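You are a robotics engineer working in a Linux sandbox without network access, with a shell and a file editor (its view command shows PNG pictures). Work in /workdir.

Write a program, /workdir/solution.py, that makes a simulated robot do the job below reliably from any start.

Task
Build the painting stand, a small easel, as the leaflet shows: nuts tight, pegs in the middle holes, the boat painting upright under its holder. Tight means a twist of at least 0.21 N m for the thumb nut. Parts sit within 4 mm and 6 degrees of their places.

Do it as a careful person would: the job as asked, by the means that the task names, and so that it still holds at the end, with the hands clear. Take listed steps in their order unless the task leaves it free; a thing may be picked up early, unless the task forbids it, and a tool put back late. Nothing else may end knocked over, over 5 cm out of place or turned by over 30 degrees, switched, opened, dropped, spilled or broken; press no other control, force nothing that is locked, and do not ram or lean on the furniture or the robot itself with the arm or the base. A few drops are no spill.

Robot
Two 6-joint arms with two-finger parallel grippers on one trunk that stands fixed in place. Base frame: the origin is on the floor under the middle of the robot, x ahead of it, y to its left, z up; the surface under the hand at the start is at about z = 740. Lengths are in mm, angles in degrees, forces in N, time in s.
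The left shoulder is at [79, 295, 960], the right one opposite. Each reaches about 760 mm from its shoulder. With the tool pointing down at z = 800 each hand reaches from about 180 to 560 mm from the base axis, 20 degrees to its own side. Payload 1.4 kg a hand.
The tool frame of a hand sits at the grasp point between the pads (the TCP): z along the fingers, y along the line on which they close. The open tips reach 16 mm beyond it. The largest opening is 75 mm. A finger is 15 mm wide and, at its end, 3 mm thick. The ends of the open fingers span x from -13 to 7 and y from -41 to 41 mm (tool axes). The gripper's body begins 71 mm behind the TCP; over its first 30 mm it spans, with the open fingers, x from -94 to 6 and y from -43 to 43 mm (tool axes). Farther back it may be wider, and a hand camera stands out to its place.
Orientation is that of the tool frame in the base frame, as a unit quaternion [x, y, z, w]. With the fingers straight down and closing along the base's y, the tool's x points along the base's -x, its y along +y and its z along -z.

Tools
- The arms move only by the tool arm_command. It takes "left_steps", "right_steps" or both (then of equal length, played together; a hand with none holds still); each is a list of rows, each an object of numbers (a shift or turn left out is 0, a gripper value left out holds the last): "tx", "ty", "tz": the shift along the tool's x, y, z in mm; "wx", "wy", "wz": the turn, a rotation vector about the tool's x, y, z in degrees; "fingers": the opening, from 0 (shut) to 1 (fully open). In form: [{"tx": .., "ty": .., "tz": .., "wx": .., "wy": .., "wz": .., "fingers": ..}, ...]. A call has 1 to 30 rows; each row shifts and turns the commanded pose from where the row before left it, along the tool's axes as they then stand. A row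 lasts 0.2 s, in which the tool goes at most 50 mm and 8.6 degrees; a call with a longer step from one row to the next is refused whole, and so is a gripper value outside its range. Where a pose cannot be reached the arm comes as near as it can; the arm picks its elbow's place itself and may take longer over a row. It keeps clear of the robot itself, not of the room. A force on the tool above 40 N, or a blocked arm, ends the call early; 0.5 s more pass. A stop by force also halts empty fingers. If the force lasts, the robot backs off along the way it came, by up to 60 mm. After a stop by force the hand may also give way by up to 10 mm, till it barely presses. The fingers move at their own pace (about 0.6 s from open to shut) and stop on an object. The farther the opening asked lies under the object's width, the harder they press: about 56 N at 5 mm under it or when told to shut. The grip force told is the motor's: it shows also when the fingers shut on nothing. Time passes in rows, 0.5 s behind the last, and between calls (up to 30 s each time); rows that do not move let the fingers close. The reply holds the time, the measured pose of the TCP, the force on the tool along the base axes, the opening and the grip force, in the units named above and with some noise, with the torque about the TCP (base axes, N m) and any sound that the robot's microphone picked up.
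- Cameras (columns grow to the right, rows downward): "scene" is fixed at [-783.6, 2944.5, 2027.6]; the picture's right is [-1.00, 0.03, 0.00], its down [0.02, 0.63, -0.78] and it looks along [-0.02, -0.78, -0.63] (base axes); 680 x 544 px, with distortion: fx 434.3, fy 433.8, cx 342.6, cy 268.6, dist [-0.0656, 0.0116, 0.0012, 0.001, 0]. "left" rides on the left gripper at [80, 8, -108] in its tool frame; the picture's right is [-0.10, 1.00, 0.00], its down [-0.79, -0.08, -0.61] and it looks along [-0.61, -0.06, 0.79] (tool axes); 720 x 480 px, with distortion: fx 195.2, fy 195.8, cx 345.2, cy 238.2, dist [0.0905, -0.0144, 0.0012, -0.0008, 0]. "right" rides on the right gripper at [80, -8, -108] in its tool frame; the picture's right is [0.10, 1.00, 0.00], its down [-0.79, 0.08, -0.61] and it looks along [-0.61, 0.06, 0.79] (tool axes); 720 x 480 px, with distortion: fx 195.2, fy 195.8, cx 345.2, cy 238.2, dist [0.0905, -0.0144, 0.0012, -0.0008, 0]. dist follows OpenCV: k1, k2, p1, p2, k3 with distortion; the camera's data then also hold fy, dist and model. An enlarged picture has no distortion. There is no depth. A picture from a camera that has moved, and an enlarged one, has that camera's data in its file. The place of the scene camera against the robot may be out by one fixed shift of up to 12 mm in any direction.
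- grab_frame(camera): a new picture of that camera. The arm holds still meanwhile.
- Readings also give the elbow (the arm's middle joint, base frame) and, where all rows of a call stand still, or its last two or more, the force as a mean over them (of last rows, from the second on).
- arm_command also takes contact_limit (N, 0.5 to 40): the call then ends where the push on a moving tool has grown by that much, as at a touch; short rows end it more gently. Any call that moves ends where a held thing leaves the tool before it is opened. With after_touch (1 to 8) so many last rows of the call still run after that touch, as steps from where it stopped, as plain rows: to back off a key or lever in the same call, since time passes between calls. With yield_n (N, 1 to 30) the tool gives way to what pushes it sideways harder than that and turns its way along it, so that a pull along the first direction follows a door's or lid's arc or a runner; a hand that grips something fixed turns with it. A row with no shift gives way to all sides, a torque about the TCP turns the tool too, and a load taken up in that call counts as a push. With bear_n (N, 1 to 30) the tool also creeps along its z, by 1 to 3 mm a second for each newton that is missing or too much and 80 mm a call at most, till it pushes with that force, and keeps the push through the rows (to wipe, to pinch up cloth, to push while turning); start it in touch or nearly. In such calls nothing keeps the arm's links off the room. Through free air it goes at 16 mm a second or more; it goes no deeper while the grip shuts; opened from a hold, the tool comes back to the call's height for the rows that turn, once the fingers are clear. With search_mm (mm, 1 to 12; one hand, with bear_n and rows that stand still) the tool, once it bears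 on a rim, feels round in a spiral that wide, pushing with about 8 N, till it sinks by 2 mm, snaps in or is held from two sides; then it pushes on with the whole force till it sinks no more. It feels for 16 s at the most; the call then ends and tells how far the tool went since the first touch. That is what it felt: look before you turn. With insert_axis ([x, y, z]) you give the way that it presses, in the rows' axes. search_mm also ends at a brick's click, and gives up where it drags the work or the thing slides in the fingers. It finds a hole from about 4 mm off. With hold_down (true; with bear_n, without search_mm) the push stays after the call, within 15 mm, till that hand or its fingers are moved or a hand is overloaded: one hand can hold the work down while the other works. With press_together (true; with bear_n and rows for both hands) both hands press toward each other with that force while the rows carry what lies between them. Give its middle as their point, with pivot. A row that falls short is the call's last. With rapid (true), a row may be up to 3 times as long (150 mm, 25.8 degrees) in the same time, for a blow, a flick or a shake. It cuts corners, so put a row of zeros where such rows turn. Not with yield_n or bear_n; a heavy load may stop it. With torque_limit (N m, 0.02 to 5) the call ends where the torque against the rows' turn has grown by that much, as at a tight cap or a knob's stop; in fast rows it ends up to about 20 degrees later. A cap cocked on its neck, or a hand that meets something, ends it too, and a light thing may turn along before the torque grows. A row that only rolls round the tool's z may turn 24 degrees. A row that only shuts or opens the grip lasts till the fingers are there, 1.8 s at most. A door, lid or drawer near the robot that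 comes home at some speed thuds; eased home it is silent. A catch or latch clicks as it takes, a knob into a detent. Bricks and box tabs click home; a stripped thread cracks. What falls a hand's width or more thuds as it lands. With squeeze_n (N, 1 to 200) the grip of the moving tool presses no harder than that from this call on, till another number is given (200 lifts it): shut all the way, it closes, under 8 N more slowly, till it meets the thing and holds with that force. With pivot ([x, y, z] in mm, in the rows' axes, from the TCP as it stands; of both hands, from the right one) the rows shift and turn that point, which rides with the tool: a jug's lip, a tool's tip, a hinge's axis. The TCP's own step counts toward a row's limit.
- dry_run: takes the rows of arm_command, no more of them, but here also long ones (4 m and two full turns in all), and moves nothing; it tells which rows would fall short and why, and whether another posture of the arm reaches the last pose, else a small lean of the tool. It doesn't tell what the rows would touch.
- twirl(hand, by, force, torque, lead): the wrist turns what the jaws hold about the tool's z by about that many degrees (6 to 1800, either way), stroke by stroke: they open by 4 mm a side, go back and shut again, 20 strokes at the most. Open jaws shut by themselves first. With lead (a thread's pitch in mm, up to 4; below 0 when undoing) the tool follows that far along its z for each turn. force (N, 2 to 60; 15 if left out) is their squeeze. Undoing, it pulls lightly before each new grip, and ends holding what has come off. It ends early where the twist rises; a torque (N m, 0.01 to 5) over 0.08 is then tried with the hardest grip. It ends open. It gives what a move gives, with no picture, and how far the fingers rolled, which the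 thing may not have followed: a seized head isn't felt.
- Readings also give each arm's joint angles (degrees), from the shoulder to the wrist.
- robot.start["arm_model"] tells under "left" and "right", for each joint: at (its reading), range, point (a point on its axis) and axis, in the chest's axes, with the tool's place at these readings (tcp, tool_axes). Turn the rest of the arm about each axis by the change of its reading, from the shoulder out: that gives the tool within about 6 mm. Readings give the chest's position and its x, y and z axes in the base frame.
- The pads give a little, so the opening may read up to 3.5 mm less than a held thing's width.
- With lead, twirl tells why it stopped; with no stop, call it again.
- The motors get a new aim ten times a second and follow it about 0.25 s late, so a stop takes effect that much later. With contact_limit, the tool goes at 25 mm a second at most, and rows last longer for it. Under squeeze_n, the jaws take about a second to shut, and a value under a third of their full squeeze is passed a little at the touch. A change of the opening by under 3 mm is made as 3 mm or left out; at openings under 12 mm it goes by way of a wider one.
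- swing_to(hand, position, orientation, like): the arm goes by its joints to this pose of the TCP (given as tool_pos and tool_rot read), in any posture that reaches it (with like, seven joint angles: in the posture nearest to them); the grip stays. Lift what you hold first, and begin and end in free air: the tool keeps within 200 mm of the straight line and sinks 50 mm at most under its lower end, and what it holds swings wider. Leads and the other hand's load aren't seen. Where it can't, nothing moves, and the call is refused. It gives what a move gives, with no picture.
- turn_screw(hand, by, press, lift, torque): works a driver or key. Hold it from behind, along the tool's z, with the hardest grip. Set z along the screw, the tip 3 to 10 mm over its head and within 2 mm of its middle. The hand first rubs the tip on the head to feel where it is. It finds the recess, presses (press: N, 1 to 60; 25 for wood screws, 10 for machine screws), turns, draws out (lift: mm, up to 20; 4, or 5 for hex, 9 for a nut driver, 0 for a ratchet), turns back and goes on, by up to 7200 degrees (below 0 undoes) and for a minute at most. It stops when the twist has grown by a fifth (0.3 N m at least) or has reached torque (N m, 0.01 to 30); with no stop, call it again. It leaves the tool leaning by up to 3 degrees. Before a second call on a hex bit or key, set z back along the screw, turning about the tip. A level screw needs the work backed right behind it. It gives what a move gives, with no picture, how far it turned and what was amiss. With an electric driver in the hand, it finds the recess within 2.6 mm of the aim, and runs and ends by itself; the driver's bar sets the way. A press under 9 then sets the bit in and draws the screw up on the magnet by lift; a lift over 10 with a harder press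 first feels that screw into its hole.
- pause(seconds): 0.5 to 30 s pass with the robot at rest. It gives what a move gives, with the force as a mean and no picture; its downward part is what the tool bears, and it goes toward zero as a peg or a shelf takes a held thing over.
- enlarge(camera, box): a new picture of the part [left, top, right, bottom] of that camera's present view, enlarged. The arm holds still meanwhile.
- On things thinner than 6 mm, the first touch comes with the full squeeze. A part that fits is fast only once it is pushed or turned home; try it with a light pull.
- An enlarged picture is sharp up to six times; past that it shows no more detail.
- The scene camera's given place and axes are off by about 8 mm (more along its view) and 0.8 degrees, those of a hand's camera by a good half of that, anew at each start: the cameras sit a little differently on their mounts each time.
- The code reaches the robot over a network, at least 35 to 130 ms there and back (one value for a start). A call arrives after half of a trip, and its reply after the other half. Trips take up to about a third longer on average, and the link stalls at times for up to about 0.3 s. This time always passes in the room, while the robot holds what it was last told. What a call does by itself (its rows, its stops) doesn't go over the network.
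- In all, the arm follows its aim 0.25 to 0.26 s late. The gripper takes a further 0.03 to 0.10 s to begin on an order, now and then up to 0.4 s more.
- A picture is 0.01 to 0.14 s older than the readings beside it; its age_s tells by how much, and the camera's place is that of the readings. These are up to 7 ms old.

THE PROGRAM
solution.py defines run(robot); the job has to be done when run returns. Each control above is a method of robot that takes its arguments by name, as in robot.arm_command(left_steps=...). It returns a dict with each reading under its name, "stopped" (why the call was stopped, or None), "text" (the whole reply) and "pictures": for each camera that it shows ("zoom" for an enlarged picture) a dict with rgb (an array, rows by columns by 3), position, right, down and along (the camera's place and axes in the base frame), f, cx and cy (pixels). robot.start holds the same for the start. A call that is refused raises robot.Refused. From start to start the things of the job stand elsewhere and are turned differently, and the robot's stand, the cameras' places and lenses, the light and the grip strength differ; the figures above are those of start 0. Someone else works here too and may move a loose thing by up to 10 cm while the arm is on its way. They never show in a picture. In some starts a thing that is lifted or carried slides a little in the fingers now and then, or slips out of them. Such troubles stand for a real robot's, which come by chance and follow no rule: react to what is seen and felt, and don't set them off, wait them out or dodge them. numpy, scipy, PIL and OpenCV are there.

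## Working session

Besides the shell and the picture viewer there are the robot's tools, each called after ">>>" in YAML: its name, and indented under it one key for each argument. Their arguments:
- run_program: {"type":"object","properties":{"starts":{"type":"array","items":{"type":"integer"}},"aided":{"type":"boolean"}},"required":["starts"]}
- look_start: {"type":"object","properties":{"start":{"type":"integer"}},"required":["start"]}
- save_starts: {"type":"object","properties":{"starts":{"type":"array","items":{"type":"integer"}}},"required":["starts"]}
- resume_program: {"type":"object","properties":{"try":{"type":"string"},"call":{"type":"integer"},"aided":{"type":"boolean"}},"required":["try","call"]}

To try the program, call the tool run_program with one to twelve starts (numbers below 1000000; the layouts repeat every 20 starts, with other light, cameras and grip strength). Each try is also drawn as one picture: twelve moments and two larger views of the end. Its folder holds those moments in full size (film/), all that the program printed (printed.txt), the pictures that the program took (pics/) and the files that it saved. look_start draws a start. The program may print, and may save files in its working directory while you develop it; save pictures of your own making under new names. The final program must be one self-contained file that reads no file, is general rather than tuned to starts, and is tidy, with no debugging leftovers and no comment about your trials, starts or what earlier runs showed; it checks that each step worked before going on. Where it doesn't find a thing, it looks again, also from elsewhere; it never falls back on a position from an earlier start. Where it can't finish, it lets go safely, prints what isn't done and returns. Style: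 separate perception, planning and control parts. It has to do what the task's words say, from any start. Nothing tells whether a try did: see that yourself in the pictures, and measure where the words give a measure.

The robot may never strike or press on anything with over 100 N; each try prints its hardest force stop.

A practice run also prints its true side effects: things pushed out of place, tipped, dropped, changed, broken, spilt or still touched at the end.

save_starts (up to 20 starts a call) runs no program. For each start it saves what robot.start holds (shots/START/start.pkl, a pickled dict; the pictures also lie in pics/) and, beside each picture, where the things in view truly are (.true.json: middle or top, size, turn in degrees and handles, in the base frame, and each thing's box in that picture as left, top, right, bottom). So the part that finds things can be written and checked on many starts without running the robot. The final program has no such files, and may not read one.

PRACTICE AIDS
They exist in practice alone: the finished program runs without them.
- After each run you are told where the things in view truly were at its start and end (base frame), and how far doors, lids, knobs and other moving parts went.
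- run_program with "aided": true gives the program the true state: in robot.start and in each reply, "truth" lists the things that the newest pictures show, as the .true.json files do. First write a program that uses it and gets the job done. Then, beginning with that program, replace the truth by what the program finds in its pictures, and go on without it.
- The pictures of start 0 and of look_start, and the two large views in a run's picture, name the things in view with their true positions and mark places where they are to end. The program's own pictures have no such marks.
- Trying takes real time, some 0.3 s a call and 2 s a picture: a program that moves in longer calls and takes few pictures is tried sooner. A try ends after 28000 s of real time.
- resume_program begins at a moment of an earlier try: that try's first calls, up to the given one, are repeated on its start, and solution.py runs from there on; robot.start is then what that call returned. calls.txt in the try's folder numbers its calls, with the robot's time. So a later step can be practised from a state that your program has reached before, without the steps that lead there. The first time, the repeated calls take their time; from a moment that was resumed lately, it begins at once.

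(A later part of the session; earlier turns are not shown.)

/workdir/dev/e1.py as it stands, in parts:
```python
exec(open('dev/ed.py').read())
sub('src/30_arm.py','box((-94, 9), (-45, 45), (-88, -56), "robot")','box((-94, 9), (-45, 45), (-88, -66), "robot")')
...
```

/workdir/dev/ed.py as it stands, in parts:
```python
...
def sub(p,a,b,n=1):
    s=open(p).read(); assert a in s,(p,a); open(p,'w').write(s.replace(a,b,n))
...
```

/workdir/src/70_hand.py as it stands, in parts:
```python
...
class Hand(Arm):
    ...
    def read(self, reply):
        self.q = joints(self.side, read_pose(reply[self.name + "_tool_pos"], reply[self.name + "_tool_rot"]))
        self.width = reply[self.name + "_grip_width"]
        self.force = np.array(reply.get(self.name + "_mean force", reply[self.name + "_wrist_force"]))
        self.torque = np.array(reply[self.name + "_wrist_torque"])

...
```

```bash
cd /workdir; cat src/60_plan.py src/62_grasp.py
```

```text
# =============================================================================
# Planning: free postures, paths and viewpoints
# =============================================================================

NO_LOAD = np.zeros((0, 3))
MARGIN = 20.0
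PARKED = ((270, 400, 1000), 8, 0)


def stance(hand, position, yaw, pitch):
    """The posture for a tool pose that is given for the left hand, mirrored for the right one."""
    return joints(hand.side, tool_pose(np.multiply(position, (1, hand.side, 1)), hand.side * yaw, pitch))


def load_points(hand):
    return apply(hand.load.place.pose, hand.load.shape.points) if hand.load else NO_LOAD


def raised(tool, mm):
    return shift(z=mm) @ tool


def way_out(tool):
    """The way by which the fingers leave what lies between them: half along themselves and half upward, along its faces."""
    way = Z - tool[..., :3, 1] * tool[..., 2:3, 1] - tool[..., :3, 2]
    return way / np.linalg.norm(way, axis=-1, keepdims=True)


def backed(tool, mm):
    return shift(*np.moveaxis(way_out(tool) * mm, -1, 0)) @ tool


class Space:
    """The room that one hand has among some (shape, pose) bodies. The other arm counts both where it is and
    where it is bound for; in a plan for later it is parked, with room to come out and watch."""

    def __init__(self, hand, bodies, load=NO_LOAD, later=False):
        self.hand, self.load, other = hand, load, hand.other
        self.bodies = [(shape, inv(pose)) for shape, pose in bodies]
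        centres, radii = balls(other.frames(np.array([stance(other, *PARKED)] if later else [other.q, *other.bound])), other.width)
        self.other = np.vstack(centres), np.tile(radii + 15 * later, len(centres))

    def room(self, q, opening):
        """The clearance in mm of each posture; the trunk and the joints' limits count as obstacles."""
        q = np.reshape(q, (-1, 6))
        room = 5 * (leeway(q) - 1)
        for part in np.array_split(np.flatnonzero(room > -30), len(q) // 300 + 1):
            if len(part):
                room[part] = np.minimum(room[part], self.gaps(q[part], np.broadcast_to(opening, len(q))[part]))
        return room

    def gaps(self, q, opening):
        centres, radii = balls(self.hand.frames(q), opening, self.load)
        wide = radii + np.where(radii > 20, 3, 0)
        gaps = centres[..., 2] - TABLE
        for shape, back in self.bodies:
            gaps = np.minimum(gaps, shape.distance(apply(back, centres), wide + MARGIN + 15))
        gaps = [gaps - wide]
        read = balls(links(self.hand.side, q), opening, self.load)[0][:, ARM_BALLS:]
        gaps.append(4 * (TRUNK.distance(read, radii[ARM_BALLS:] + 10) - radii[ARM_BALLS:]))
        if len(self.load):
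            gaps.append(apart(centres[:, -len(self.load):], 0, centres[:, :ARM_BALLS], radii[:ARM_BALLS]))
        gaps.append(apart(centres, np.where(radii > 0, radii + 20, 0), *self.other))
        return np.hstack(gaps).min(1)

    def allows(self, tools, opening):
        """The least clearance along each list of true tool poses."""
        q = self.hand.solve(tools)
        room = (5 * (leeway(q) - 1)).min(0)
        for postures in q:
            alive = room > 0
            room[alive] = np.minimum(room[alive], self.room(postures[alive], np.broadcast_to(opening, len(room))[alive]))
        return room

    def path(self, start, goal, opening, rng):
        """Postures to go by, or None. The margin tapers off toward ends that have less."""
        ends = self.hand.tool(np.array([start, goal]))
        least = self.room([start, goal], opening) - 1.5

        def free(q, margin):
            away = np.linalg.norm(self.hand.tool(q)[:, None, :3] - ends[:, :3], axis=2) @ (50, 0, 50, 1)
            return self.room(q, opening) >= np.minimum(margin, (least + 0.006 * margin * away).min(1))

        for margin in (MARGIN, MARGIN / 2):
            route = connect(start, goal, functools.partial(free, margin=margin), rng)
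            if route is not None:
                return route
        return None

    def viewpoints(self, points, toward=Z, distance=230.0, blinds=(), unlike=()):
        """Postures from which the hand's camera sees these points past the (shape, pose) blinds,
        best first: from about this way and distance, and from other ways than those in unlike."""
        hand, middle = self.hand, points.mean(0)
        yaw, pitch, roll, far, dip = (a.ravel() for a in np.meshgrid(
            np.arange(-90, 91, 12), np.arange(-12, 85, 12), (-80, -40, 0, 40, 80), distance * np.array([0.85, 1.1, 1.45, 1.9]), (8, 20)))
        turned = tool_pose((0, 0, 0), yaw, pitch, roll)
        rays = (turned @ turn(Y, -dip))[:, :3, 2]
        eyes = middle - rays * far[:, None]
        q = hand.solve(shift(*(eyes - apply(turned, hand.mount()[:3, 3])).T) @ turned)
        merit = -rays @ unit(toward) - np.abs(np.log(far / distance)) - np.abs(q - hand.q) @ REACHES / 6000 - np.abs(roll) / 800
        for way in unlike:
            merit -= 5 * np.clip(-rays @ way - 0.72, 0, 1)
        order = np.flatnonzero(leeway(q) > 5)
        order = order[np.argsort(-merit[order])]
        clear = (k for part in np.array_split(order, len(order) // 400 + 1) for k in part[self.room(q[part], hand.width) > MARGIN])
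        order = np.array(list(itertools.islice(clear, 100)), int)
        for k in order:
            sights = points - eyes[k]
            free = (1 - trace(blinds, eyes[k], sights)[0]) * np.linalg.norm(sights, axis=1) < 4
            lines = eyes[k] + sights[:, None] * np.linspace(0.2, 0.9, 8)[:, None]
            free &= apart(lines, 0, self.other[0][:BODY_BALLS], self.other[1][:BODY_BALLS]).min(1) > -5
            merit[k] += 2.5 * free.mean()
        return q[order[np.argsort(-merit[order])]]


def passable(a, b, free):
    count = int(np.abs(b - a) @ REACHES / 12) + 3
    way = np.linspace(a, b, count)[1:-1]
    return free(way[count // 16::count // 8 + 1]).all() and free(way).all()


def connect(start, goal, free, rng, rounds=120):
    """Grow branches of free postures from both ends till two of them meet; then cut the corners."""
    trees, fresh = ([[start]], [[goal]]), [[start]]
    for k in range(rounds):
        here, there = trees[k % 2], trees[1 - k % 2]
        tips = np.array([branch[-1] for branch in there])
        lengths = np.abs(np.array([branch[-1] for branch in fresh or here])[:, None] - tips) @ REACHES
        for i in np.argsort(lengths.min(1))[:3]:
            route = (fresh or here)[i] + there[lengths[i].argmin()][::-1]
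            if passable((fresh or here)[i][-1], tips[lengths[i].argmin()], free):
                return shortened(route[::-1] if k % 2 else route, free)
        aims = start + rng.uniform(-0.1, 1.1, (24, 1)) * (goal - start)
        aims += (rng.normal(size=(24, 6)) * (22, 22, 22, 25, 20, 25) - (0, 14, 0, 0, 0, 0)) * rng.uniform(0.3, 2, (24, 1))
        stems = np.linalg.norm((aims[:, None] - tips) * REACHES, axis=2).argmin(1)
        ways = aims - tips[stems]
        ways *= 12 / (np.abs(ways) @ REACHES)[:, None]
        shoots = tips[stems, None] + ways[:, None] * np.arange(1, 17)[:, None]
        grown = np.cumprod(free(shoots.reshape(-1, 6)).reshape(len(aims), -1), axis=1).sum(1)
        fresh = [there[stem] + [shoot[n * 3 // 4]] for stem, shoot, n in zip(stems, shoots, grown) if n > 1]
        there.extend(fresh)
    return None


def shortened(route, free):
    """The postures of a route after its first, without those that can be left out."""
    if len(route) == 1:
        return []
    k = next((k for k in range(len(route) - 1, 1, -1) if passable(route[0], route[k], free)), 1)
    return [route[k], *shortened(route[k:], free)]


def apart(centres, radii, others, their_radii):
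    """How far each ball stays from the nearest of the others."""
    squares = ((centres ** 2).sum(-1)[..., None] + (others ** 2).sum(-1)[..., None, :]
               - 2 * centres @ np.swapaxes(others, -1, -2))
    return (np.sqrt(np.maximum(squares, 0)) - their_radii).min(-1) - radii


# =============================================================================
# Planning: grasps, and the way of a part to its place
# =============================================================================

def pinches(axis, width, points, merit=0.0, depths=(3, 7, 10, 12.5), at=np.eye(4), step=10):
    """Rows (tool pose in the part's frame, width, merit): the jaws close along the axis and
    have one of the points this far beyond the TCP; the fingers may come from any side."""
    square = frame(np.roll(axis, 1), axis) @ turn(X, 90)
    return [(at @ shift(*point) @ square @ turn(Y, angle) @ flip @ shift(-PAD[0], 0, -depth), width,
             merit - 0.35 * abs(depth - 5) - 0.03 * k)
            for k, point in enumerate(points) for angle in np.arange(0, 360, step) for flip in ROUND[::6] for depth in depths]


def along(axis, places, through=(0, 0, 0)):
    return [np.add(through, place * axis) for place in places]


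def grazes(shape, tool, width):
    """Whether the fingers touch more of a part than what they close on."""
    return (shape.distance(apply(tool, FINGER_BALLS[:, :3] + width / 2 * Y)) < FINGER_BALLS[:, 3] - 0.5).any()


@functools.lru_cache(maxsize=None)
def grasps(kind):
    """All ways to hold a part: (tool poses in its frame, widths, merits)."""
    rows = {
        "base": lambda: pinches(Y, 40.4, along(X, (0, -25, 25), -16 * Z), depths=(4,), at=BEAM),
        "upright": lambda: [row for z in (110, 90, 130, 150, 172) for axis, width, merit in ((X, 24, 0), (Y, 18, -4))
                            for row in pinches(axis, width, [z * Z], merit - abs(z - 105) / 25)],
        "mast": lambda: pinches(X, 30, along(Z, (235, 260, 285, 200, 155))) + pinches(Y, 12, along(Z, (260, 155)), -4),
        "rail": lambda: pinches(Y, 24, along(X, (0, 45), 9.5 * Z), depths=(7, 10, 11.5, 13)) + pinches(Z, 14, along(X, (0, 45), 7 * Z), -4),
        "ledge": lambda: (pinches(Y, 5, along(X, (0, -45, 45, -80, 80), (0, -19.5, 26)), depths=(11, 12.5))
                          + pinches(Y, 44, along(X, (0, -45, 45), 14 * Z), 3)
                          + pinches(Y, 44, along(X, (-70, 0, 70), 10.5 * Z), -4, depths=(12.5,))
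                          + [row for y, z, width in ((15, 14, 12), (-19.5, 18.5, 21))
                             for row in pinches(Z, width, along(X, (-50, 50), (0, y, z)), -6, depths=(7,), step=15)]),
        "painting": lambda: pinches(Y, 16, [(x, 0, z) for z in (166, 145, 120, 90) for x in (-50, 50)] + [(0, 0, 166)], depths=(5,)),
        "holder": lambda: pinches(X, 56, along(Y, (-8, -17, 2), 15 * Z), step=5) + pinches(Y, 52, [15 * Z], step=5),
        "peg": lambda: ([row for row in pinches(X, 20, along(Z, (2, 4)), depths=(7, 10, 12))    # short of the ribs of its rest
                         if apply(row[0], FINGER_ENDS)[:, 2].max() < 10.5]
                        + [row for row in pinches(X, 12.2, along(Z, (24, 32)), -2) if not grazes(PEG, shift(z=-3) @ row[0], 12.2)]),
        "nut": lambda: [row for yaw in (0, 10, 20) for z, merit, depths in ((9.5, 0, (10, 12.5)), (11.3, -2.5, (12.5,)), (7, -2.5, (12.5,)))
                        for row in pinches(X, 28, [z * Z], merit, depths, turn(Z, yaw), step=47 / 6)],
    }[kind.name]()
    rows = [(same @ tool, width, merit) for same in kind.alike[:6] for tool, width, merit in rows]
    return tuple(np.array(column, float) for column in zip(*rows))


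def spread(width):
    """How far the jaws open to pass round a thing of this width."""
    return np.minimum(width + 15, WIDEST)


def comfort(tools, hand):
    """A merit for how far the joints stay from their limits."""
    return 1.5 * np.log(np.clip(leeway(hand.solve(tools)), 1, 22) / 5)


class Goal:
    """Poses at which a part may be let go, the shift from there to where its way in begins,
    by how much it is turned on its way in, and what speaks against either hand."""

    def __init__(self, poses, entry=40 * Z, merits=0.0, twist=0, handicaps=()):
        self.poses, self.entry, self.twist = np.reshape(poses, (-1, 4, 4)), np.asarray(entry, float), twist
        self.merits, self.handicaps = np.broadcast_to(merits, len(self.poses)), dict(handicaps)

    def merit(self, space, tools, widths):
        """For each grasp: how well it suits the best of the poses, and which that is."""
        ends = (self.poses[:, None] @ tools).reshape(-1, 4, 4)
        shares = np.linspace(0, 1, int(np.linalg.norm(self.entry) / 45) + 2)
        widths = np.tile(widths, len(self.poses))
        room = space.allows(np.array([ends, backed(ends, 20), backed(ends, 45)]), np.minimum(widths + 9, WIDEST))
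        turned = [(self.poses[:, None] @ turn(Z, angle) @ tools).reshape(-1, 4, 4) for angle in range(0, self.twist + 1, 30)]
        way = np.array(turned[1:] + [shift(*self.entry * share) @ turned[-1] for share in shares[1:]])
        alive = room > 0
        room[alive] = np.minimum(room[alive], space.allows(way[:, alive], widths[alive]))
        merit = np.where(room > 1, np.minimum(room, 8) * 0.5 + comfort(np.array([ends, *way]), space.hand).min(0), -np.inf)
        merit = merit.reshape(len(self.poses), -1) + self.merits[:, None] - self.handicaps.get(space.hand, 0)
        return merit.max(0), merit.argmax(0)


class Move:
    """One hand takes a thing and brings it to a pose, its goal or a stop on the way. In the thing's
    frame, pick is the tool as it comes to it, opened this far, and tool as it holds it.
    A stop may be in the air; then is the move of the other hand that takes it over there."""

    def __init__(self, merit=-np.inf, thing=None, hand=None, pick=None, tool=None, width=0, opening=0, pose=None, last=False):
        self.merit, self.thing, self.hand, self.pose, self.last = merit, thing, hand, pose, last
        self.pick, self.tool, self.width, self.opening, self.then = pick, tool, width, opening, None


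def best_of(moves):
    return max(moves, key=lambda move: move.merit, default=Move())


class Router:
    """Plans how a thing that lies on the table gets to a goal. Given a cost for that, it may be taken
    askew; so may the painting in its slot, which the closing jaws then turn, rest and all."""

    def __init__(self, scene, hands, thing, more=(), skew_cost=0):
        self.scene, self.thing, self.hands = scene, thing, hands
        self.others = [*scene.bodies(but=(thing,)), *more]
        self.spaces = {hand: Space(hand, self.others, later=True) for hand in hands}
        self.tools, self.widths, self.merits = grasps(thing.kind)
        for width, way in thing.missed:
            self.merits = self.merits - 5 * ((self.widths == width) & ((thing.pose @ self.tools)[:, :3, 2] @ way > 0.95))
        self.every = np.ones(len(self.tools), bool)
        self.first = {}
        skew_cost = 1 / 40 if thing.height and thing.raised else skew_cost
        skews = np.array([0, -8, 8, -15, 15, -21, 21, -25, 25, -28, 28] if skew_cost else [0])
        for hand in hands:
            merit = np.array([self.takes(hand, thing.pose, self.every, skew) - skew_cost * skew ** 2 for skew in skews])
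            self.first[hand] = merit.max(0) + self.merits, skews[merit.argmax(0)]

    def askew(self, among, skew):
        """These grasps turned about the upright through their pads, and how far the jaws must open."""
        tools = self.tools[among]
        return about(shift(*apply(tools, PAD).T), turn(Z, skew)) @ tools, spread(self.widths[among] + max(2 * abs(skew), self.thing.berth))

    def takes(self, hand, pose, among, skew=0):
        """How well each grasp among some takes the thing from this pose, or sets it down there."""
        merit = np.full(len(self.tools), -np.inf)
        among = among & ((pose @ self.tools)[:, 2, 2] < 0.2)
        if among.any():
            tools, openings = self.askew(among, skew)
            tools = pose @ tools
            space = Space(hand, self.others + [(self.thing.shape, pose)], later=True)
            room = space.allows(np.array([tools, backed(tools, 20), backed(tools, 45), raised(tools, 45)]), openings)
            alive = room > 1
            room[alive] = np.minimum(room[alive], self.spaces[hand].allows(tools[None, alive], self.widths[among][alive] - 3) - 1)
            merit[among] = np.where(room > 1, np.minimum(room, 5) - 2 + comfort(tools, hand) - tools[:, 2, 2] * 2, -np.inf)
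        return merit

    def ends(self, hand, goal, among):
        merit, which = np.full(len(self.tools), -np.inf), np.zeros(len(self.tools), int)
        for first in range(0, among.sum(), 1000):
            part = np.flatnonzero(among)[first:first + 1000]
            merit[part], which[part] = goal.merit(self.spaces[hand], self.tools[part], self.widths[part])
        return merit, which

    def ease(self):
        """The merit of the best way to take the thing at all."""
        return max(merit.max() for merit, _ in self.first.values())

    def usable(self, hand):
        return np.isfinite(self.first[hand][0])

    def move(self, hand, merit, poses, last):
        """The best move, given each grasp's merit and pose at the far end."""
        first, skews = self.first[hand]
        k = (merit + first).argmax()
        (pick,), (opening,) = self.askew([k], skews[k])
        return Move(merit[k] + first[k], self.thing, hand, pick, self.tools[k], self.widths[k], opening,
                    np.broadcast_to(poses, self.tools.shape)[k], last)

    def direct(self, goal):
        ends = {hand: self.ends(hand, goal, self.usable(hand)) for hand in self.hands}
        return best_of(self.move(hand, merit, goal.poses[which], True) for hand, (merit, which) in ends.items())

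    def stop(self, pose):
        return best_of(self.move(hand, self.takes(hand, pose, self.usable(hand)), pose, False) for hand in self.hands)

    def by_way_of(self, goal, stops):
        """The best move to one of the (pose, merit) stops from which the goal can be reached."""
        best = Move()
        if np.isfinite(self.ease()):
            last = {hand: self.ends(hand, goal, self.every)[0] + self.merits for hand in self.hands}
            for pose, worth in stops:
                onward = max((self.takes(hand, pose, np.isfinite(last[hand])) + last[hand]).max() for hand in self.hands)
                if onward + worth > best.merit:
                    move = self.stop(pose)
                    move.merit = min(move.merit, onward) + worth + 0.1 * min(max(move.merit, onward), 20) - 2
                    best = best_of((best, move))
        return best

    def meeting_room(self, hand, grasp, others_grasp, poses):
        """The least clearance of a hand that comes up to the thing while the other one holds it at each of these poses."""
        way, opening = np.array([backed(poses @ self.tools[grasp], mm) for mm in (0, 12, 25, 45)]), spread(self.widths[grasp])
        centres, radii = balls(hand.frames(hand.solve(way)), opening)
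        other = balls(hand.other.frames(hand.other.solve(poses @ self.tools[others_grasp])), self.widths[others_grasp])
        gaps = np.minimum(self.thing.shape.distance(apply(inv(poses), centres), 60), apart(centres, 0, *other) - 2)
        shut = apart(*balls(hand.frames(hand.solve(way[0])), self.widths[grasp]), *other) - 3
        return np.min([(gaps - 1.3 * radii).min((0, 2)), shut.min(1), self.spaces[hand].allows(way, opening) - MARGIN / 2], axis=0)

    def meeting(self, giver, grasp_merits, rng, count=30000):
        """The best of many random ways for both hands to hold the thing over a free spot: (merit, giver's grasp, taker's grasp, pose)."""
        gives, takes = (rng.choice(len(merit), count, p=softmax(merit / 4)) for merit in grasp_merits)
        x, y, z, yaw, pitch, roll = rng.uniform((260, -300, 850, -20, 0, -120), (600, 300, 1100, 120, 110, 120), (count, 6)).T
        poses = tool_pose((x, y, z), -giver.side * yaw, pitch, roll) @ inv(self.tools)[gives]
        merit = grasp_merits[0][gives] + grasp_merits[1][takes] - (z - TABLE) / 100
        for hand, tools in ((giver, poses @ self.tools[gives]), (giver.other, poses @ self.tools[takes])):
            merit += np.where((leeway(hand.solve(tools)) > 8) & (tools[:, 2, 2] < 0.4), comfort(tools, hand), -np.inf)
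        best = np.argsort(-merit)[:500]
        best = best[np.argsort(-np.where(elbow_room(self.scene, self.thing, poses[best], 30) > 10, merit[best], -np.inf))[:150]]
        gives, takes, poses = gives[best], takes[best], poses[best]
        room = np.min([self.meeting_room(giver, gives, takes, poses), self.meeting_room(giver.other, takes, gives, poses),
                       elbow_room(self.scene, self.thing, poses, 30) - 10], axis=0)
        merit = np.where(room > 1, merit[best] + 2 * np.minimum(room, 5), -np.inf)
        return max(zip(merit, gives, takes, poses), key=lambda each: each[0])

    def by_air(self, giver, rng):
        """The best move that holds the thing out for the other hand, which takes it
        from any side and lays it down on its own half of the table, the right way up."""
        taker, (first, _) = giver.other, self.first[giver]
        stops = [pose for pose, _ in stops_for(self.scene, self.thing) if taker.side * pose[1, 3] > 0][:12]
        if self.thing.height or not stops or not self.usable(giver).any():
            return Move()
        last, which = self.ends(taker, Goal(stops), self.every)
        if not np.isfinite(last).any():
            return Move()
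        merit, give, take, pose = max((self.meeting(giver, (first, last + self.merits), rng) for _ in range(12)), key=lambda each: each[0])
        move = self.move(giver, np.where(np.arange(len(first)) == give, merit - first[give], -np.inf), pose, False)
        move.then = Move(merit, self.thing, taker, self.tools[take], self.tools[take], self.widths[take], spread(self.widths[take]), stops[which[take]])
        return move


def next_move(scene, hands, things, goal, rng):
    """The best move toward a goal with any of these things; its merit is -inf if there is none."""
    routers = [Router(scene, hands, thing) for thing in things]
    move = best_of(router.direct(goal) for router in routers)
    if move.merit > 0:
        return move
    for spacing in (110, 45):
        hop = best_of(router.by_way_of(goal, stops_for(scene, router.thing, spacing=spacing)) for router in routers)
        if np.isfinite(max(hop.merit, move.merit)):
            return hop if hop.merit > move.merit + 5 else move
    return best_of(router.by_air(hand, rng) for router in routers for hand in hands)


def move_aside(scene, hands, thing, site):
    """The best move that takes a thing off a building site, turning it as little as can be."""
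    router = Router(scene, hands, thing)
    stops = [(pose, worth - np.dot(gap(thing.pose, pose), (0.005, 0.02 * (thing.kind.name != "nut"))))
             for pose, worth in stops_for(scene, thing, taken=[(BASE, site)])]
    moves = ((router.stop(pose), worth) for pose, worth in sorted(stops, key=lambda stop: -stop[1]))
    moves = itertools.islice(((move, worth) for move, worth in moves if np.isfinite(move.merit)), 8)
    return max(moves, key=lambda each: each[0].merit + 2 * each[1], default=(Move(), 0))[0]


def rake(router, hand, way):
    """The best move that sets the shut fingers down close behind a flat thing, to push it this way."""
    thing = router.thing
    pitch, roll, far = (a.ravel() for a in np.meshgrid(np.arange(0, 56, 5), (-90, 0, 90), np.arange(20, 38, 2)))
    tips = np.r_[thing.middle[:2], TABLE + 5.5] - np.outer(far, unit(way))
    tools = shift(*tips.T) @ tool_pose((0, 0, 0), heading(-way), pitch, roll) @ shift(z=-16)
    space = Space(hand, router.others + [(thing.shape, thing.pose)], later=True)
    room = space.allows(np.array([tools, backed(tools, 20), backed(tools, 45)]), 0)
    merit = np.where((room > 1) & (np.ptp(thing.corners[:, 2]) < 20), np.minimum(room, 5) - pitch / 10 - far / 10, -np.inf)
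    tool = inv(thing.pose) @ tools[merit.argmax()]
    return Move(merit.max(), thing, hand, tool, tool)


def drags(scene, hands, thing):
    """The best way to move a thing along the table toward where it is easier to take: (move, shift), or None.
    It is pinched askew, which may turn it or not; where not even that can be done, it is raked."""
    router, best, most = Router(scene, hands, thing, skew_cost=1 / 150), None, -np.inf
    for hand, way in itertools.product(hands, 60 * turn(Z, np.arange(0, 360, 15))[:, :3, 0]):
        move = router.move(hand, np.zeros(len(router.tools)), thing.pose, False) if np.isfinite(router.ease()) else rake(router, hand, way)
        tools = shift(*np.outer(way, (0.5, 1))) @ thing.pose @ move.pick
        clear = np.minimum(*(elbow_room(scene, thing, tools @ inv(grasp)) for grasp in (move.pick, move.tool)))
        merit = 3 * move.merit + min(clear[-1], 60) / 2 - np.linalg.norm(np.abs((thing.middle + way)[:2]) - (390, 270))
        if merit > most and clear.min() > 3:
            if router.spaces[hand].allows(np.array([*tools, backed(tools[-1], 45)])[:, None], move.opening)[0] > 1:
                best, most = (move, way), merit
    return best


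def poke(scene, hands, face):
    """The best way to set the shut fingertips on the origin of a pose, to push along its z: (hand, tool), or None."""
    way = face[:3, 2]
    yaw, pitch, roll = (a.ravel() for a in np.meshgrid(np.arange(-45, 46, 15), np.arange(30, 81, 10), np.arange(-90, 91, 30)))
    tools = tool_pose((0, 0, 0), heading(way) + yaw, pitch, roll)
    ends = apply(tools, FINGER_ENDS)
    tips = np.einsum("ij,ijk->ik", softmax(ends @ way, axis=1), ends)
    tools = shift(*(face[:3, 3] - tips).T) @ tools
    merits = []
    for hand in hands:
        room = Space(hand, scene.bodies(), later=True).allows(np.array([shift(*-way * mm) @ tools for mm in (7, 20, 40)]), 0)
        merits.append(np.where(room > 2, np.minimum(room, 6) + comfort(tools, hand) + 8 * tools[:, :3, 2] @ way, -np.inf))
    side, k = np.unravel_index(np.argmax(merits), np.shape(merits))
    return (hands[side], tools[k]) if np.isfinite(merits[side][k]) else None


def strokes(space, nut):
    """Tool poses that turn a nut at this pose as far clockwise as the arm allows in one grip."""
    angles, best = np.arange(360, -361, -7.5), []
    for tilt in (10, 16, 22, 28, 34):
        tools = nut @ turn(Z, angles) @ shift(z=6.5) @ turn(Y, -tilt) @ DOWN @ shift(-1, 0, -15)
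        fine = (space.allows(tools[None], 40) > 1.5) & (leeway(space.hand.solve(tools)) > 5)
        runs = [list(run) for good, run in itertools.groupby(range(len(angles)), fine.__getitem__) if good]
        longest = max(runs, key=len, default=[])
        spare = max(len(longest) - 21, 0)
        longest = longest[spare // 2:][:21]
        if len(longest) > len(best) + 1:
            best = tools[longest]
    return best
```

```bash
cd /workdir; python3 - <<'E'
exec(open('dev/ed.py').read())
sub('src/60_plan.py','return way / np.linalg.norm(way, axis=-1, keepdims=True)','return way / np.maximum(np.linalg.norm(way, axis=-1, keepdims=True), 1e-6)')
E
cat src/64_steps.py src/66_spots.py src/70_hand.py
```

```text
# =============================================================================
# Planning: where each part belongs, in the easel's own axes
# =============================================================================

class Seat:
    """A part's place on the easel. It goes in against the way, pushed with up to force. The points in
    tips lead; they meet the easel when the part is still as far out as depths tells. A loose part is only
    laid on, coming from the front. A part that is screwed on gets its first twist as it comes, and stays
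    out by what the thread has yet to draw. Once let go, a part may sag."""

    def __init__(self, kind, pose, way, tips, depths, force, loose=False, leans=(0,), twist=0, thread=0.0, sag=np.eye(4)):
        self.kind, self.pose, self.way = KINDS[kind], BEAM @ pose, BEAM[:3, :3] @ way
        self.tips, self.depths, self.force = apply(self.pose, np.reshape(tips, (-1, 3))), depths, force
        self.loose, self.leans, self.twist, self.thread, self.sag = loose, leans, twist, thread, sag
        self.slack = 6.5 if loose or twist else 9.5   # mm that it may seem to be aside when it is in
        self.entry = self.way * (depths[0] + 12) - 12 * loose * BEAM[:3, 1]

    def goal(self, easel, handicaps):
        poses = [easel @ self.pose @ turn(X, lean) @ same for lean in self.leans for same in self.kind.alike]
        merits = np.repeat(-0.1 * np.abs(self.leans), len(self.kind.alike))
        return Goal(poses, easel[:3, :3] @ self.entry, merits, self.twist, handicaps)

    def out(self, mm):
        return shift(*self.way * mm)


UPRIGHT_TOP = 190 - SOCKET_DEPTH
HOLE = 75 - SOCKET_DEPTH
ENDS = [(-SPAN, 0, 0), (SPAN, 0, 0)]
DROOP = about(BEAM @ shift(0, -9.5, HOLE), turn(X, 3))      # the pegs have play in their holes
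SIDES = {"left": -SPAN, "right": SPAN}
SEATS = {
    **{f"{side} upright": Seat("upright", shift(x, -0.5, -SOCKET_DEPTH), Z, (0, 0, 0), [SOCKET_DEPTH], 6) for side, x in SIDES.items()},
    "rail": Seat("rail", shift(0, -0.5, UPRIGHT_TOP), Z, ENDS, [21], 5),
    **{f"{side} nut": Seat("nut", shift(x, -0.5, UPRIGHT_TOP + 14), Z, (0, 0, 0), [7], 4, twist=60, thread=5.7) for side, x in SIDES.items()},
    "mast": Seat("mast", shift(0, -0.5, -SOCKET_DEPTH), Z, (0, 0, 0), [UPRIGHT_TOP + 14 + SOCKET_DEPTH, SOCKET_DEPTH], 6),
    **{f"{side} peg": Seat("peg", shift(x, -67.5, HOLE) @ LYING, -Y, 75 * Z, [17], 4, sag=DROOP) for side, x in SIDES.items()},
    "ledge": Seat("ledge", shift(0, -32.5, HOLE - 1.9), Z, ENDS, [12], 3, loose=True, leans=(0, 4, 8), sag=DROOP),
    "painting": Seat("painting", shift(0, -20.5, HOLE + 18.1), Z, [(-65, 0, 0), (65, 0, 0)], [9], 3, loose=True),
    "holder": Seat("holder", shift(0, -11.5, HOLE + 191.1), Z, (0, 11, 7), [37], 4)}


# =============================================================================
# Planning: free spots on the table
# =============================================================================

STAYING = ("leaflet", "painting", "painting rest", "peg", "peg rest")     # not to be moved out of the way
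CLEAR = 12.0                                      # mm that the base needs all round


def elbow_room(scene, thing, poses, reach=120.0, taken=()):
    """How far a thing at each of these poses stays from the others, from the (shape, pose)
    places that are taken, and inside the table's rim."""
    points = apply(poses, thing.shape.points)
    room = np.minimum(scene.inland(points) + 20, reach)
    flat = np.concatenate([points, points * (1, 1, 0) + (0, 0, TABLE + 10)], 1)
    for shape, pose in [*scene.bodies(but=(thing,)), *taken]:
        room = np.minimum(room, shape.distance(apply(inv(pose), flat), reach).min(1))
    return room


def stops_for(scene, thing, rest=None, taken=(), spacing=110):
    """(pose, merit) for laying a thing down on its way: the best spots that are this far apart, in all turns."""
    x, y = (a.ravel() for a in np.meshgrid(np.arange(250, 541, 36), np.arange(-460, 461, 40)))
    rest, stops = thing.kind.rests[thing.kind.raised] if rest is None else rest, []
    for yaw in range(0, thing.kind.period(rest), 30):
        poses = shift(x, y, TABLE) @ turn(Z, yaw) @ rest
        room = elbow_room(scene, thing, poses, 70, taken)
        merit = np.where(room > 22, room / 25 - np.abs(x - 400) / 150 - np.abs(np.abs(y) - 230) / 300, -np.inf)
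        for _ in range(900 // spacing):
            k = merit.argmax()
            if np.isfinite(merit[k]):
                stops.append((poses[k], merit[k]))
                merit[np.hypot(x - x[k], y - y[k]) < spacing] = -np.inf
    return sorted(stops, key=lambda stop: -stop[1])


def beside(sites, thing):
    """How far a thing lies from the ground that the base covers at each of these sites."""
    points = apply(inv(sites), apply(thing.pose, thing.shape.points))[..., :2]
    return np.linalg.norm(np.maximum(np.abs(points) - BASE.size[:2] / 2, 0), axis=-1).min(-1)


def in_the_way(scene, hands, thing, site):
    """Whether a thing lies where the base is to stand, or so near that it would then be hard to take."""
    room = beside(site, thing)
    if CLEAR <= room < 60 and thing.kind.name not in STAYING:
        return Router(scene, hands, thing, [(BASE, site)]).ease() < 0 < Router(scene, hands, thing).ease()
    return room < CLEAR


def ease(scene, hands, sites, seat, tilt):
    """The leeway of the joints at a seat, for its part picked with the tool tilted so far at most.
    A hand on the far side from the part counts for less."""
    tools = grasps(seat.kind)[0]
    tools = shift(*seat.entry) @ seat.pose @ tools[tools[:, 2, 2] < -math.cos(math.radians(tilt))]
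    y = sum(thing.middle[1] for thing in scene.named(seat.kind.name))
    return np.max([np.minimum(leeway(hand.solve(sites[:, None] @ tools)).max(1), 12) - 5 * (hand.side * y < -100) for hand in hands], axis=0)


def site_merit(scene, hands, sites):
    """How well the base would stand at each site: facing the robot, its top within reach, with room around it."""
    merit = sum(ease(scene, hands, sites, SEATS[name], tilt) for name, tilt in (("rail", 31), ("holder", 41)))
    merit -= np.abs(wrap(np.degrees(np.arctan2(sites[:, 1, 0], sites[:, 0, 0])) + 90)) / 8
    merit -= np.abs(sites[:, 0, 3] - 355) / 25 + np.abs(sites[:, 1, 3]) / 60
    for thing in scene.things:
        room = beside(sites, thing)
        if thing.kind.name in STAYING:
            merit -= np.where(room < CLEAR, 100, np.maximum(70 - room, 0) / 15)
        elif thing.kind.name != "base":
            merit -= np.where(room < CLEAR, 3, np.maximum(40 - room, 0) / 20)
    return merit


def building_sites(scene, hands):
    """Sites for the base and their merits, the best first."""
    x, y, yaw = (a.ravel() for a in np.meshgrid(np.arange(325, 396, 14), np.arange(-180, 181, 15), np.arange(-104, -75, 7)))
    sites = shift(x, y, TABLE) @ turn(Z, yaw)
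    merit = np.concatenate([site_merit(scene, hands, part) for part in np.array_split(sites, 25)])
    order = np.argsort(-merit)
    return sites[order], merit[order]


# =============================================================================
# Control: moving one hand
# =============================================================================

FIELD = np.array([(110.0, 0.0), (590.0, 400.0)])  # the part of a hand camera's picture that is of use


class Trouble(Exception):
    """A step cannot be finished as things stand."""


class Slipped(Trouble):
    """The load has left the fingers."""


def read_pose(position, quaternion):
    pose = shift(*position)
    pose[:3, :3] = Rotation.from_quat(quaternion).as_matrix()
    return pose


def camera_pose(picture):
    return frame(picture["right"], picture["along"], picture["position"])


def eased(count):
    share = np.arange(1, count + 1) / count
    return share * share * (3 - 2 * share)


class Hand(Arm):
    """An arm that can be moved. q is the posture that it reads, aim the one that it was told."""

    LAG = 0.6                                     # degrees that friction leaves between the two
    STIFFNESS = np.repeat((1.4, 0.175), 3)        # N m for a degree between the two

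    def __init__(self, robot, name, at_rest):
        picture = robot.grab_frame(camera=name)["pictures"][name]
        tool = read_pose(at_rest[name + "_tool_pos"], at_rest[name + "_tool_rot"])
        super().__init__(SIDE[name], inv(tool) @ camera_pose(picture))
        self.robot, self.name, self.lens = robot, name, View(picture, None)
        self.other, self.load, self.bound = None, None, ()
        self.read(at_rest)
        self.aim, self.opening, self.span, self.slipped = self.q, self.width, 0.0, False

    def read(self, reply):
        self.q = joints(self.side, read_pose(reply[self.name + "_tool_pos"], reply[self.name + "_tool_rot"]))
        self.width = reply[self.name + "_grip_width"]
        self.force = np.array(reply.get(self.name + "_mean force", reply[self.name + "_wrist_force"]))
        self.torque = np.array(reply[self.name + "_wrist_torque"])

    @property
    def holds(self):
        return self.load is not None and not self.slipped and self.width > self.span - 3

    @property
    def lag(self):
        """The part of the aim's lead that only overcomes friction."""
        return np.clip(self.aim - self.q, -self.LAG, self.LAG)

    def lean(self, force, point):
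        """The lead at which the soft joints exert just this force, through this point."""
        screws = self.slopes(self.q)[:, :6].T
        speeds = screws[:, :3] + np.cross(np.radians(screws[:, 3:]), point)
        return np.degrees(speeds @ force) / 1000 / self.STIFFNESS

    def rows(self, postures):
        poses = links(self.side, np.array([self.aim, *postures]))[-1]
        return [dict(zip(("tx", "ty", "tz", "wx", "wy", "wz"), to_step(step).tolist()))
                for step in inv(poses[:-1]) @ poses[1:]]

    def paced(self, postures):
        """These postures, with more of them in between where one row would step too far."""
        corners = np.array([self.aim, *postures])
        poses = links(self.side, corners)[-1]
        counts = [int(max(mm / 48, degrees / 8.4)) + 1 for mm, degrees in map(gap, poses[:-1], poses[1:])]
        return np.vstack([np.linspace(a, b, count + 1)[1:] for a, b, count in zip(corners, corners[1:], counts)])

    def command(self, rows, **options):
        reply = self.robot.arm_command(**{self.name + "_steps": rows}, **options)
        self.read(reply)
        self.other.read(reply)
        return reply

    def play(self, postures, opening=None, **options):
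        """Aim at these postures, one a row. Returns why that was stopped, or None."""
        postures = self.paced(postures)
        for first in range(0, len(postures), 30):
            part = postures[first:first + 30]
            rows = self.rows(part)
            if opening is not None:
                self.opening, rows[0]["fingers"] = opening, float(np.clip(opening / WIDEST, 0, 1))
            stopped = self.command(rows, **options)["stopped"]
            self.aim = self.q if stopped else part[-1]
            if stopped and self.load and "left the tool" in stopped:
                self.slipped = True
                raise Slipped(f"the {self.load.kind.name} has slipped out of the fingers")
            if stopped:
                return stopped
        return None

    def sweep(self, start, end):
        """The postures, one a row, of a smooth move by the joints."""
        poses = links(self.side, np.linspace(start, end, 9))[-1]
        rows = 8 * max(max(mm / 44, degrees / 7.8) for mm, degrees in map(gap, poses[:-1], poses[1:]))
        return start + np.outer(eased(math.ceil(1.5 * max(rows, np.abs(end - start).max() / 11)) + 1), end - start)

    def travel(self, path, opening=None):
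        """Go through free air by these postures."""
        corners = [self.aim, *path]
        stopped = self.play(np.vstack([self.sweep(a, b) for a, b in zip(corners, corners[1:])]), opening)
        self.aim = self.q + self.lag
        return stopped

    def line(self, tool, stride=12.0, rest=0, roughly=False):
        """Go straight to a true pose, by at most stride mm a row, and rest there for some rows;
        roughly is only as near to it as the joints allow."""
        start = self.tool()
        mm, degrees = gap(start, tool)
        count = math.ceil(1.5 * max(mm / stride, degrees / 6)) + (mm > 4)
        way = self.solve(np.array([blend(start, tool, share) for share in [*eased(max(count, 1)), *[1] * rest]]))
        if leeway(way).min() < 0 and not roughly:
            raise Trouble(f"the {self.name} hand cannot reach there")
        return self.play(np.clip(way, *LIMITS) + self.aim - self.q)

    def withdraw(self):
        """Draw the open fingers back from what lies between them."""
        self.line(backed(self.tool(), 45), roughly=True)

    def press(self, tool, lead):
        """Aim beyond a true pose near by, by this lead of the joints."""
        aim = self.solve(tool) + lead
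        if leeway(aim) < 0:
            raise Trouble(f"the {self.name} hand cannot reach there")
        self.play([*self.sweep(self.aim, aim), aim])

    def miss(self, tool, points, way=np.zeros(3)):
        """How far these points of the tool are off from where a true pose has them, across a way."""
        off = apply(self.tool(), points) - apply(tool, points)
        return np.linalg.norm(off - np.outer(off @ way, way), axis=1).max()

    def glide(self, tool, points, way, stages, within=0.6, tries=6):
        """Come up to a true pose against a way, stopping at these distances from it, so that friction
        stays on one side of the joints; then nudge the hand till these points of it are in line."""
        for out in stages:
            self.line(shift(*way * out) @ tool)
        for _ in range(tries):
            if self.miss(tool, points, way) < within:
                break
            self.line(blend(self.tool(), shift(*way * stages[-1]) @ tool, 0.7))

    def shove(self, tool, way, most):
        """Push with the fingertips by short steps against a way, till a little past a true pose or with the most force."""
        force, lag = 0, self.lag
        for _ in range(20):
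            before = self.tool()[:3, 3]
            out = (before - tool[:3, 3]) @ way
            if out < -3 or force > most:
                break
            self.press(shift(*way * (out - 3)) @ tool, lag + self.lean(-force * way, apply(self.tool(), PAD)))
            force += 2 * ((before - self.tool()[:3, 3]) @ way < 1.2)
        self.relax()

    def wiggle(self, way, radius):
        """Keep pushing, and go twice round a circle across a way, with a little twist about it."""
        tool, phase = self.tool(), np.linspace(0, 4 * np.pi, 21)[1:]
        size = radius * np.minimum(1, 2 * np.sin(phase / 4))
        circle = shift(size * np.cos(phase), size * np.sin(phase)) @ turn(Z, 0.4 * size * np.sin(1.5 * phase))
        self.play(self.solve(about(frame(np.roll(way, 1), way, apply(tool, PAD)), circle) @ tool) + self.aim - self.q)

    def relax(self):
        """Stop pushing on whatever is touched."""
        lead = self.aim - self.q
        self.play(self.sweep(self.aim, self.aim - lead + np.clip(lead, -0.3, 0.3)))

    def grip(self, opening, **options):
        return self.play([self.aim] * 2, opening, **options)

    def pinch(self, tool, squeeze):
        """Go in to a true pose from just before it, and shut the fingers there."""
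        self.glide(tool, [PAD], way_out(tool), (18, 5, 0), within=1.0, tries=2)
        self.grip(0, squeeze_n=squeeze)

    def picture(self, box):
        """An enlarged picture, placed by what is known of the arm's errors."""
        picture = self.robot.enlarge(camera=self.name, box=[float(edge) for edge in box])["pictures"]["zoom"]
        self.q = joints(self.side, camera_pose(picture) @ inv(self.seat))
        return Shot(picture, self, (self, self.other))

    def picture_of(self, points, border=15.0):
        """An enlarged picture of what lies this near to these points."""
        self.lens.pose = self.tool() @ self.mount()
        pixels = self.lens.project(np.vstack([points + border * way for way in (X, Y, Z, -X, -Y, -Z)]))
        pixels = np.clip(pixels, *FIELD)
        size = np.maximum(np.ptp(pixels, axis=0), (150, 110))
        middle = np.clip((pixels.min(0) + pixels.max(0)) / 2, FIELD[0] + size / 2, FIELD[1] - size / 2)
        return self.picture(np.r_[middle - size / 2, middle + size / 2])
```

```bash
cd /workdir; cat src/80_skills.py src/90_job.py
```

```text
# =============================================================================
# Control: looking, taking and laying down
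# =============================================================================

FINGER_BOX, WIDE_BOX = (200, 170, 490, 330), (130, 0, 570, 290)
SURVEY = [PARKED, ((420, 380, 1050), 0, 27), ((400, 130, 1050), -12, 25), ((290, 110, 1015), -22, 14), ((260, 170, 1000), -8, -2)]
PATCHES = [np.array((x, y)) for x in (270, 460, 640) for y in range(-480, 481, 240)]


class Worker:
    """Both hands, with what they know of the table."""

    def __init__(self, robot):
        self.robot = robot
        at_rest = robot.pause(seconds=1.0)
        self.hands = [Hand(robot, name, at_rest) for name in SIDE]
        self.hands[0].other, self.hands[1].other = self.hands[::-1]
        self.scene = Scene(self.hands)
        self.rng = np.random.default_rng(0)

    def space(self, hand):
        return Space(hand, self.scene.obstacles(but=(hand.load,)), load_points(hand))

    def go(self, hand, q, opening=None):
        """Bring a hand to a posture round all that is known; the other one makes way if it has to.
        The fingers open before they set out, unless they are hemmed in there."""
        if opening is not None and opening > hand.width + 3 and self.space(hand).room(hand.q, opening)[0] > MARGIN / 2:
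            hand.grip(opening)
        q, narrow = reachable(q), min(hand.width, WIDEST if opening is None else opening)
        if Space(hand, []).room(q, narrow)[0] < MARGIN and hand.other.load is None:
            self.park(hand.other)
        path = self.space(hand).path(hand.q, q, narrow, self.rng)
        if path is None:
            raise Trouble(f"the {hand.name} hand has no free way")
        if hand.travel(path, opening if opening == narrow else None):
            raise Trouble(f"the {hand.name} hand met something on its way")
        if opening is not None and opening > narrow:
            hand.grip(opening)

    def park(self, hand):
        q = stance(hand, *PARKED)
        if np.abs(q - hand.q).max() > 3:
            path = self.space(hand).path(hand.q, q, hand.width, self.rng)
            if path is None or hand.travel(path):
                raise Trouble(f"the {hand.name} hand cannot get clear")

    def survey(self):
        """Look the table over from well above it; find the kit and learn the arms' errors."""
        for hand in self.hands:
            self.scene.see_fingers(hand.picture(FINGER_BOX))
        for hand in sorted(self.hands, key=lambda hand: -abs(hand.tool()[1, 3])):
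            hand.travel([stance(hand, *PARKED)])
        shots = []
        for aside in ((0, 0, 0), (-30, 50, 0), (10, -50, 0)):
            for hand in self.hands:
                for position, yaw, pitch in SURVEY:
                    hand.travel([stance(hand, np.add(position, aside), yaw, pitch)])
                    shots.append(hand.picture(WIDE_BOX))
                hand.travel([stance(hand, *PARKED)])
            if self.scene.find_base(shots):
                return self.scene.find_rest(shots)
        raise Trouble("the base is not to be seen")

    def view(self, hand, points, **wishes):
        """Go where the hand's camera sees these points, and take a picture."""
        blinds = [*self.scene.bodies(), (TRUNK, hand.stand())] + [(shape, hand.other.tool()) for shape in gripper(round(hand.other.width))]
        space = self.space(hand)
        for q in space.viewpoints(points, blinds=blinds, **wishes)[:4]:
            path = space.path(hand.q, q, hand.width, self.rng)
            if path is not None:
                if hand.travel(path):
                    raise Trouble(f"the {hand.name} hand met something on its way")
                return hand.picture_of(points, 35)
        return None

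    def search(self, thing):
        """Look for a lost thing from new viewpoints: where it was last, and then all over the table."""
        last, shots = thing.middle[:2], []
        for spot in [last, last, *sorted(PATCHES, key=lambda spot: np.linalg.norm(spot - last))]:
            hand, middle = self.hands[int(spot[1] < 0)], np.r_[spot, TABLE + 5]
            self.park(hand.other)
            shot = self.view(hand, middle + ring(70 + thing.shape.size.max() / 3, 8), distance=290 + 0.7 * thing.height,
                             unlike=[unit(shot.pose[:3, 3] - middle) for shot in shots[-1:]])
            if shot:
                shot.blinds = [(tall.shape, tall.pose) for tall in self.scene.things if tall.height]
                shots.append(shot)
                if len(shots) > 1 and self.scene.find_lost(thing, shots):
                    return
        raise Trouble(f"the {thing.kind.name} is not to be found")

    def inspect(self, thing):
        """Look at a tall thing from the front, and search for it if it does not show."""
        hand = self.hands[int(thing.middle[1] < 0)]
        self.park(hand.other)
        self.scene.loosen(thing, on_table(thing.pose, 4, 2))
        shot = self.view(hand, thing.corners[::len(thing.corners) // 30 + 1], toward=thing.pose[:3, :3] @ (0, -0.7, 1),
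                         distance=130 + thing.shape.size.max())
        if shot and not self.scene.sight(shot, thing):
            self.scene.lose(thing)
            self.search(thing)

    def confirm(self, hand, thing):
        """Make sure that a thing lies on the table where it is believed to, unless the robot itself
        hides it. One that has just been found unmoved may show but faintly, as in the hand's shadow."""
        shot, trusted, thing.unmoved = hand.picture_of(thing.corners), thing.unmoved, False
        if len(Outline(shot, thing.shape, thing.pose, shot.robot).pixels) < 30:
            return
        self.scene.loosen(thing, doubt((2.5, 2.5, 1), (0.3, 0.3, 2), inv(thing.pose) @ shift(*thing.middle)))
        shows = self.scene.sight(shot, thing, least=0.25 if trusted else 0.4)
        if not (trusted or shows and self.scene.lies_there(shot, thing)):
            self.scene.lose(thing)
            raise Trouble(f"the {thing.kind.name} is not where it was")

    def seize(self, move):
        """Go in from just before a thing, and shut the fingers on it."""
        hand, thing = move.hand, move.thing
        tool = thing.pose @ move.pick
        hand.pinch(tool, 200)
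        if not -5 < hand.width - move.width < 3:
            thing.missed.append((move.width, tool[:3, 2]))
            hand.grip(move.opening)
            hand.withdraw()
            raise Trouble(f"the grip on the {thing.kind.name} is amiss")
        slid = (inv(tool) @ hand.tool())[:3, 3] * (1, 0, 1)
        hold = inv(move.tool @ shift(*slid))
        self.scene.put(thing, hold, doubt((1.2, 0.4, 1.2), (1, 2, 1), inv(hold) @ shift(*PAD)), hand)
        hand.load, hand.span, hand.slipped = thing, hand.width, False

    def come_up(self, move):
        """Bring the open fingers before a thing, and see that it is there."""
        self.park(move.hand.other)
        self.go(move.hand, move.hand.solve(backed(move.thing.pose @ move.pick, 45)), move.opening)
        self.confirm(move.hand, move.thing)

    def take(self, move):
        hand = move.hand
        self.come_up(move)
        self.seize(move)
        hand.line(raised(hand.tool(), 45), roughly=True)
        self.check_hold(hand)

    def check_hold(self, hand):
        """Make sure that the load is still held, and see how it sits in the fingers."""
        thing = hand.load
        if not hand.holds:
            raise Slipped(f"the {thing.kind.name} has slipped out of the fingers")
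        self.scene.loosen(thing, in_fingers(thing, 2.5, 3))
        return self.scene.sight(hand.picture_of(thing.corners), thing)

    def release(self, hand, wider=11):
        """Open the fingers; the load stays where it is believed to be."""
        thing = hand.load
        self.scene.put(thing, thing.pose, doubt(2.5, 2.5, shift(*thing.shape.middle)))
        hand.load = None
        hand.grip(min(hand.span + wider, WIDEST))

    def lay_down(self, hand, pose, above=0):
        """Set the load down at a pose on the table, or let it go so far above that."""
        thing = hand.load
        self.go(hand, hand.solve(raised(pose, 40) @ inv(thing.place.pose)))
        self.check_hold(hand)
        tool = raised(pose, above) @ inv(thing.place.pose)
        hand.glide(tool, [PAD], Z, (15, 6), tries=0)
        hand.line(raised(tool, -2), 4)
        hand.relax()
        self.release(hand, 16 + thing.berth)
        hand.withdraw()
        self.scene.put(thing, pose, on_table(pose, 3, 3))
        self.confirm(hand, thing)

    def pass_on(self, move):
        """Hold the load out, and let the other hand take it over. Returns that hand's move."""
        giver, taker, thing = move.hand, move.hand.other, move.thing
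        self.go(giver, giver.solve(move.pose @ inv(thing.place.pose)))
        self.check_hold(giver)
        self.go(taker, taker.solve(backed(thing.pose @ move.then.pick, 45)), move.then.opening)
        for mm in (45, 25):
            taker.line(backed(thing.pose @ move.then.pick, mm))
            self.scene.sight(taker.picture_of(thing.corners), thing)
        self.seize(move.then)
        giver.load = None
        giver.grip(move.opening)
        giver.withdraw()
        self.park(giver)
        self.check_hold(taker)
        return move.then

    def put_away(self, hand):
        """Lay the load down on any free spot, whichever way up the grasp allows, as low as the fingers can go."""
        thing = hand.load
        space = Space(hand, self.scene.bodies(but=(thing,)), later=True)
        for above, rest in itertools.product((0, 5, 10, 18), thing.kind.rests[thing.kind.raised:]):
            poses = [pose @ same for pose, _ in stops_for(self.scene, thing, rest) for same in thing.kind.alike]
            (merit,), (best,) = Goal(shift(z=above) @ np.reshape(poses, (-1, 4, 4))).merit(space, inv(thing.place.pose)[None], [hand.span])
            if np.isfinite(merit):
                return self.lay_down(hand, poses[best], above)
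        raise Trouble(f"there is no spot for the {thing.kind.name}")

    def clear_away(self, thing, site):
        """Lay a thing down on a handy spot off the building site. Returns whether there is a grasp for that."""
        move = move_aside(self.scene, self.hands, thing, site)
        if np.isfinite(move.merit):
            self.take(move)
            self.lay_down(move.hand, move.pose)
        return np.isfinite(move.merit)

    def drag(self, thing):
        """Draw a thing along the table to where it is easier to take, and find it again."""
        plan = drags(self.scene, self.hands, thing)
        if plan is None:
            raise Trouble(f"no grasp brings the {thing.kind.name} to its place")
        move, way = plan
        hand = move.hand
        self.come_up(move)
        hand.pinch(thing.pose @ move.pick, 12)
        hand.glide(shift(*way) @ thing.pose @ move.pick, [PAD], -unit(way), (45, 30, 15, 0), tries=0)
        hand.grip(move.opening)
        hand.withdraw()
        self.scene.put(thing, shift(*way) @ thing.pose, doubt(0, 0))
        self.scene.lose(thing)
        self.search(thing)

    def fetch(self, things, goal):
        """Take one of these things so that it can be brought to the goal. If need be,
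        it is first drawn nearer or laid down once more. Returns the move that is under way."""
        for _ in range(6):
            if things[0].kind.name == "painting":
                self.inspect(things[0])
            move = next_move(self.scene, self.hands, things, goal, self.rng)
            if np.isfinite(move.merit):
                self.take(move)
                if move.last:
                    return move
                if move.then:
                    move = self.pass_on(move)
                self.lay_down(move.hand, move.pose)
                things = [move.thing]
            else:
                self.drag(min(things, key=lambda thing: thing.middle[0]))
        raise Trouble(f"no grasp brings the {things[0].kind.name} to its place")

    def stand_back(self):
        """Empty the hands and bring them clear."""
        for hand in self.hands:
            hand.relax()
            hand.bound = ()
            if hand.holds:
                self.put_away(hand)
            elif hand.load:
                self.scene.lose(hand.load)
                hand.load = None
            self.park(hand)


# =============================================================================
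# The job
# =============================================================================

def persist(builder, step, remedy, attempts):
    """Do a step, with a remedy after each trouble. Returns whether it got done."""
    for attempt in range(attempts):
        try:
            if attempt or builder.scene.lost:
                remedy()
            step()
            return True
        except (Trouble, builder.robot.Refused) as trouble:
            print("Trouble:", trouble)
    return False


def run(robot):
    builder = Builder(robot)
    steps = [("finding the parts", builder.survey), ("base", builder.set_up), ("laying the parts ready", builder.gather),
             *((name, functools.partial(builder.fit, seat)) for name, seat in SEATS.items())]
    steps[-2:-2] = [(f"{side} peg pressed home", functools.partial(builder.press_home, SEATS[f"{side} peg"])) for side in SIDES]
    while steps and persist(builder, steps[0][1], builder.recover, 10):
        steps.pop(0)
    if not persist(builder, builder.stand_back, lambda: None, 3):
        print("The hands could not be brought clear.")
    print("Not done: " + ", ".join(name for name, _ in steps) if steps else "The stand is built.")
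```

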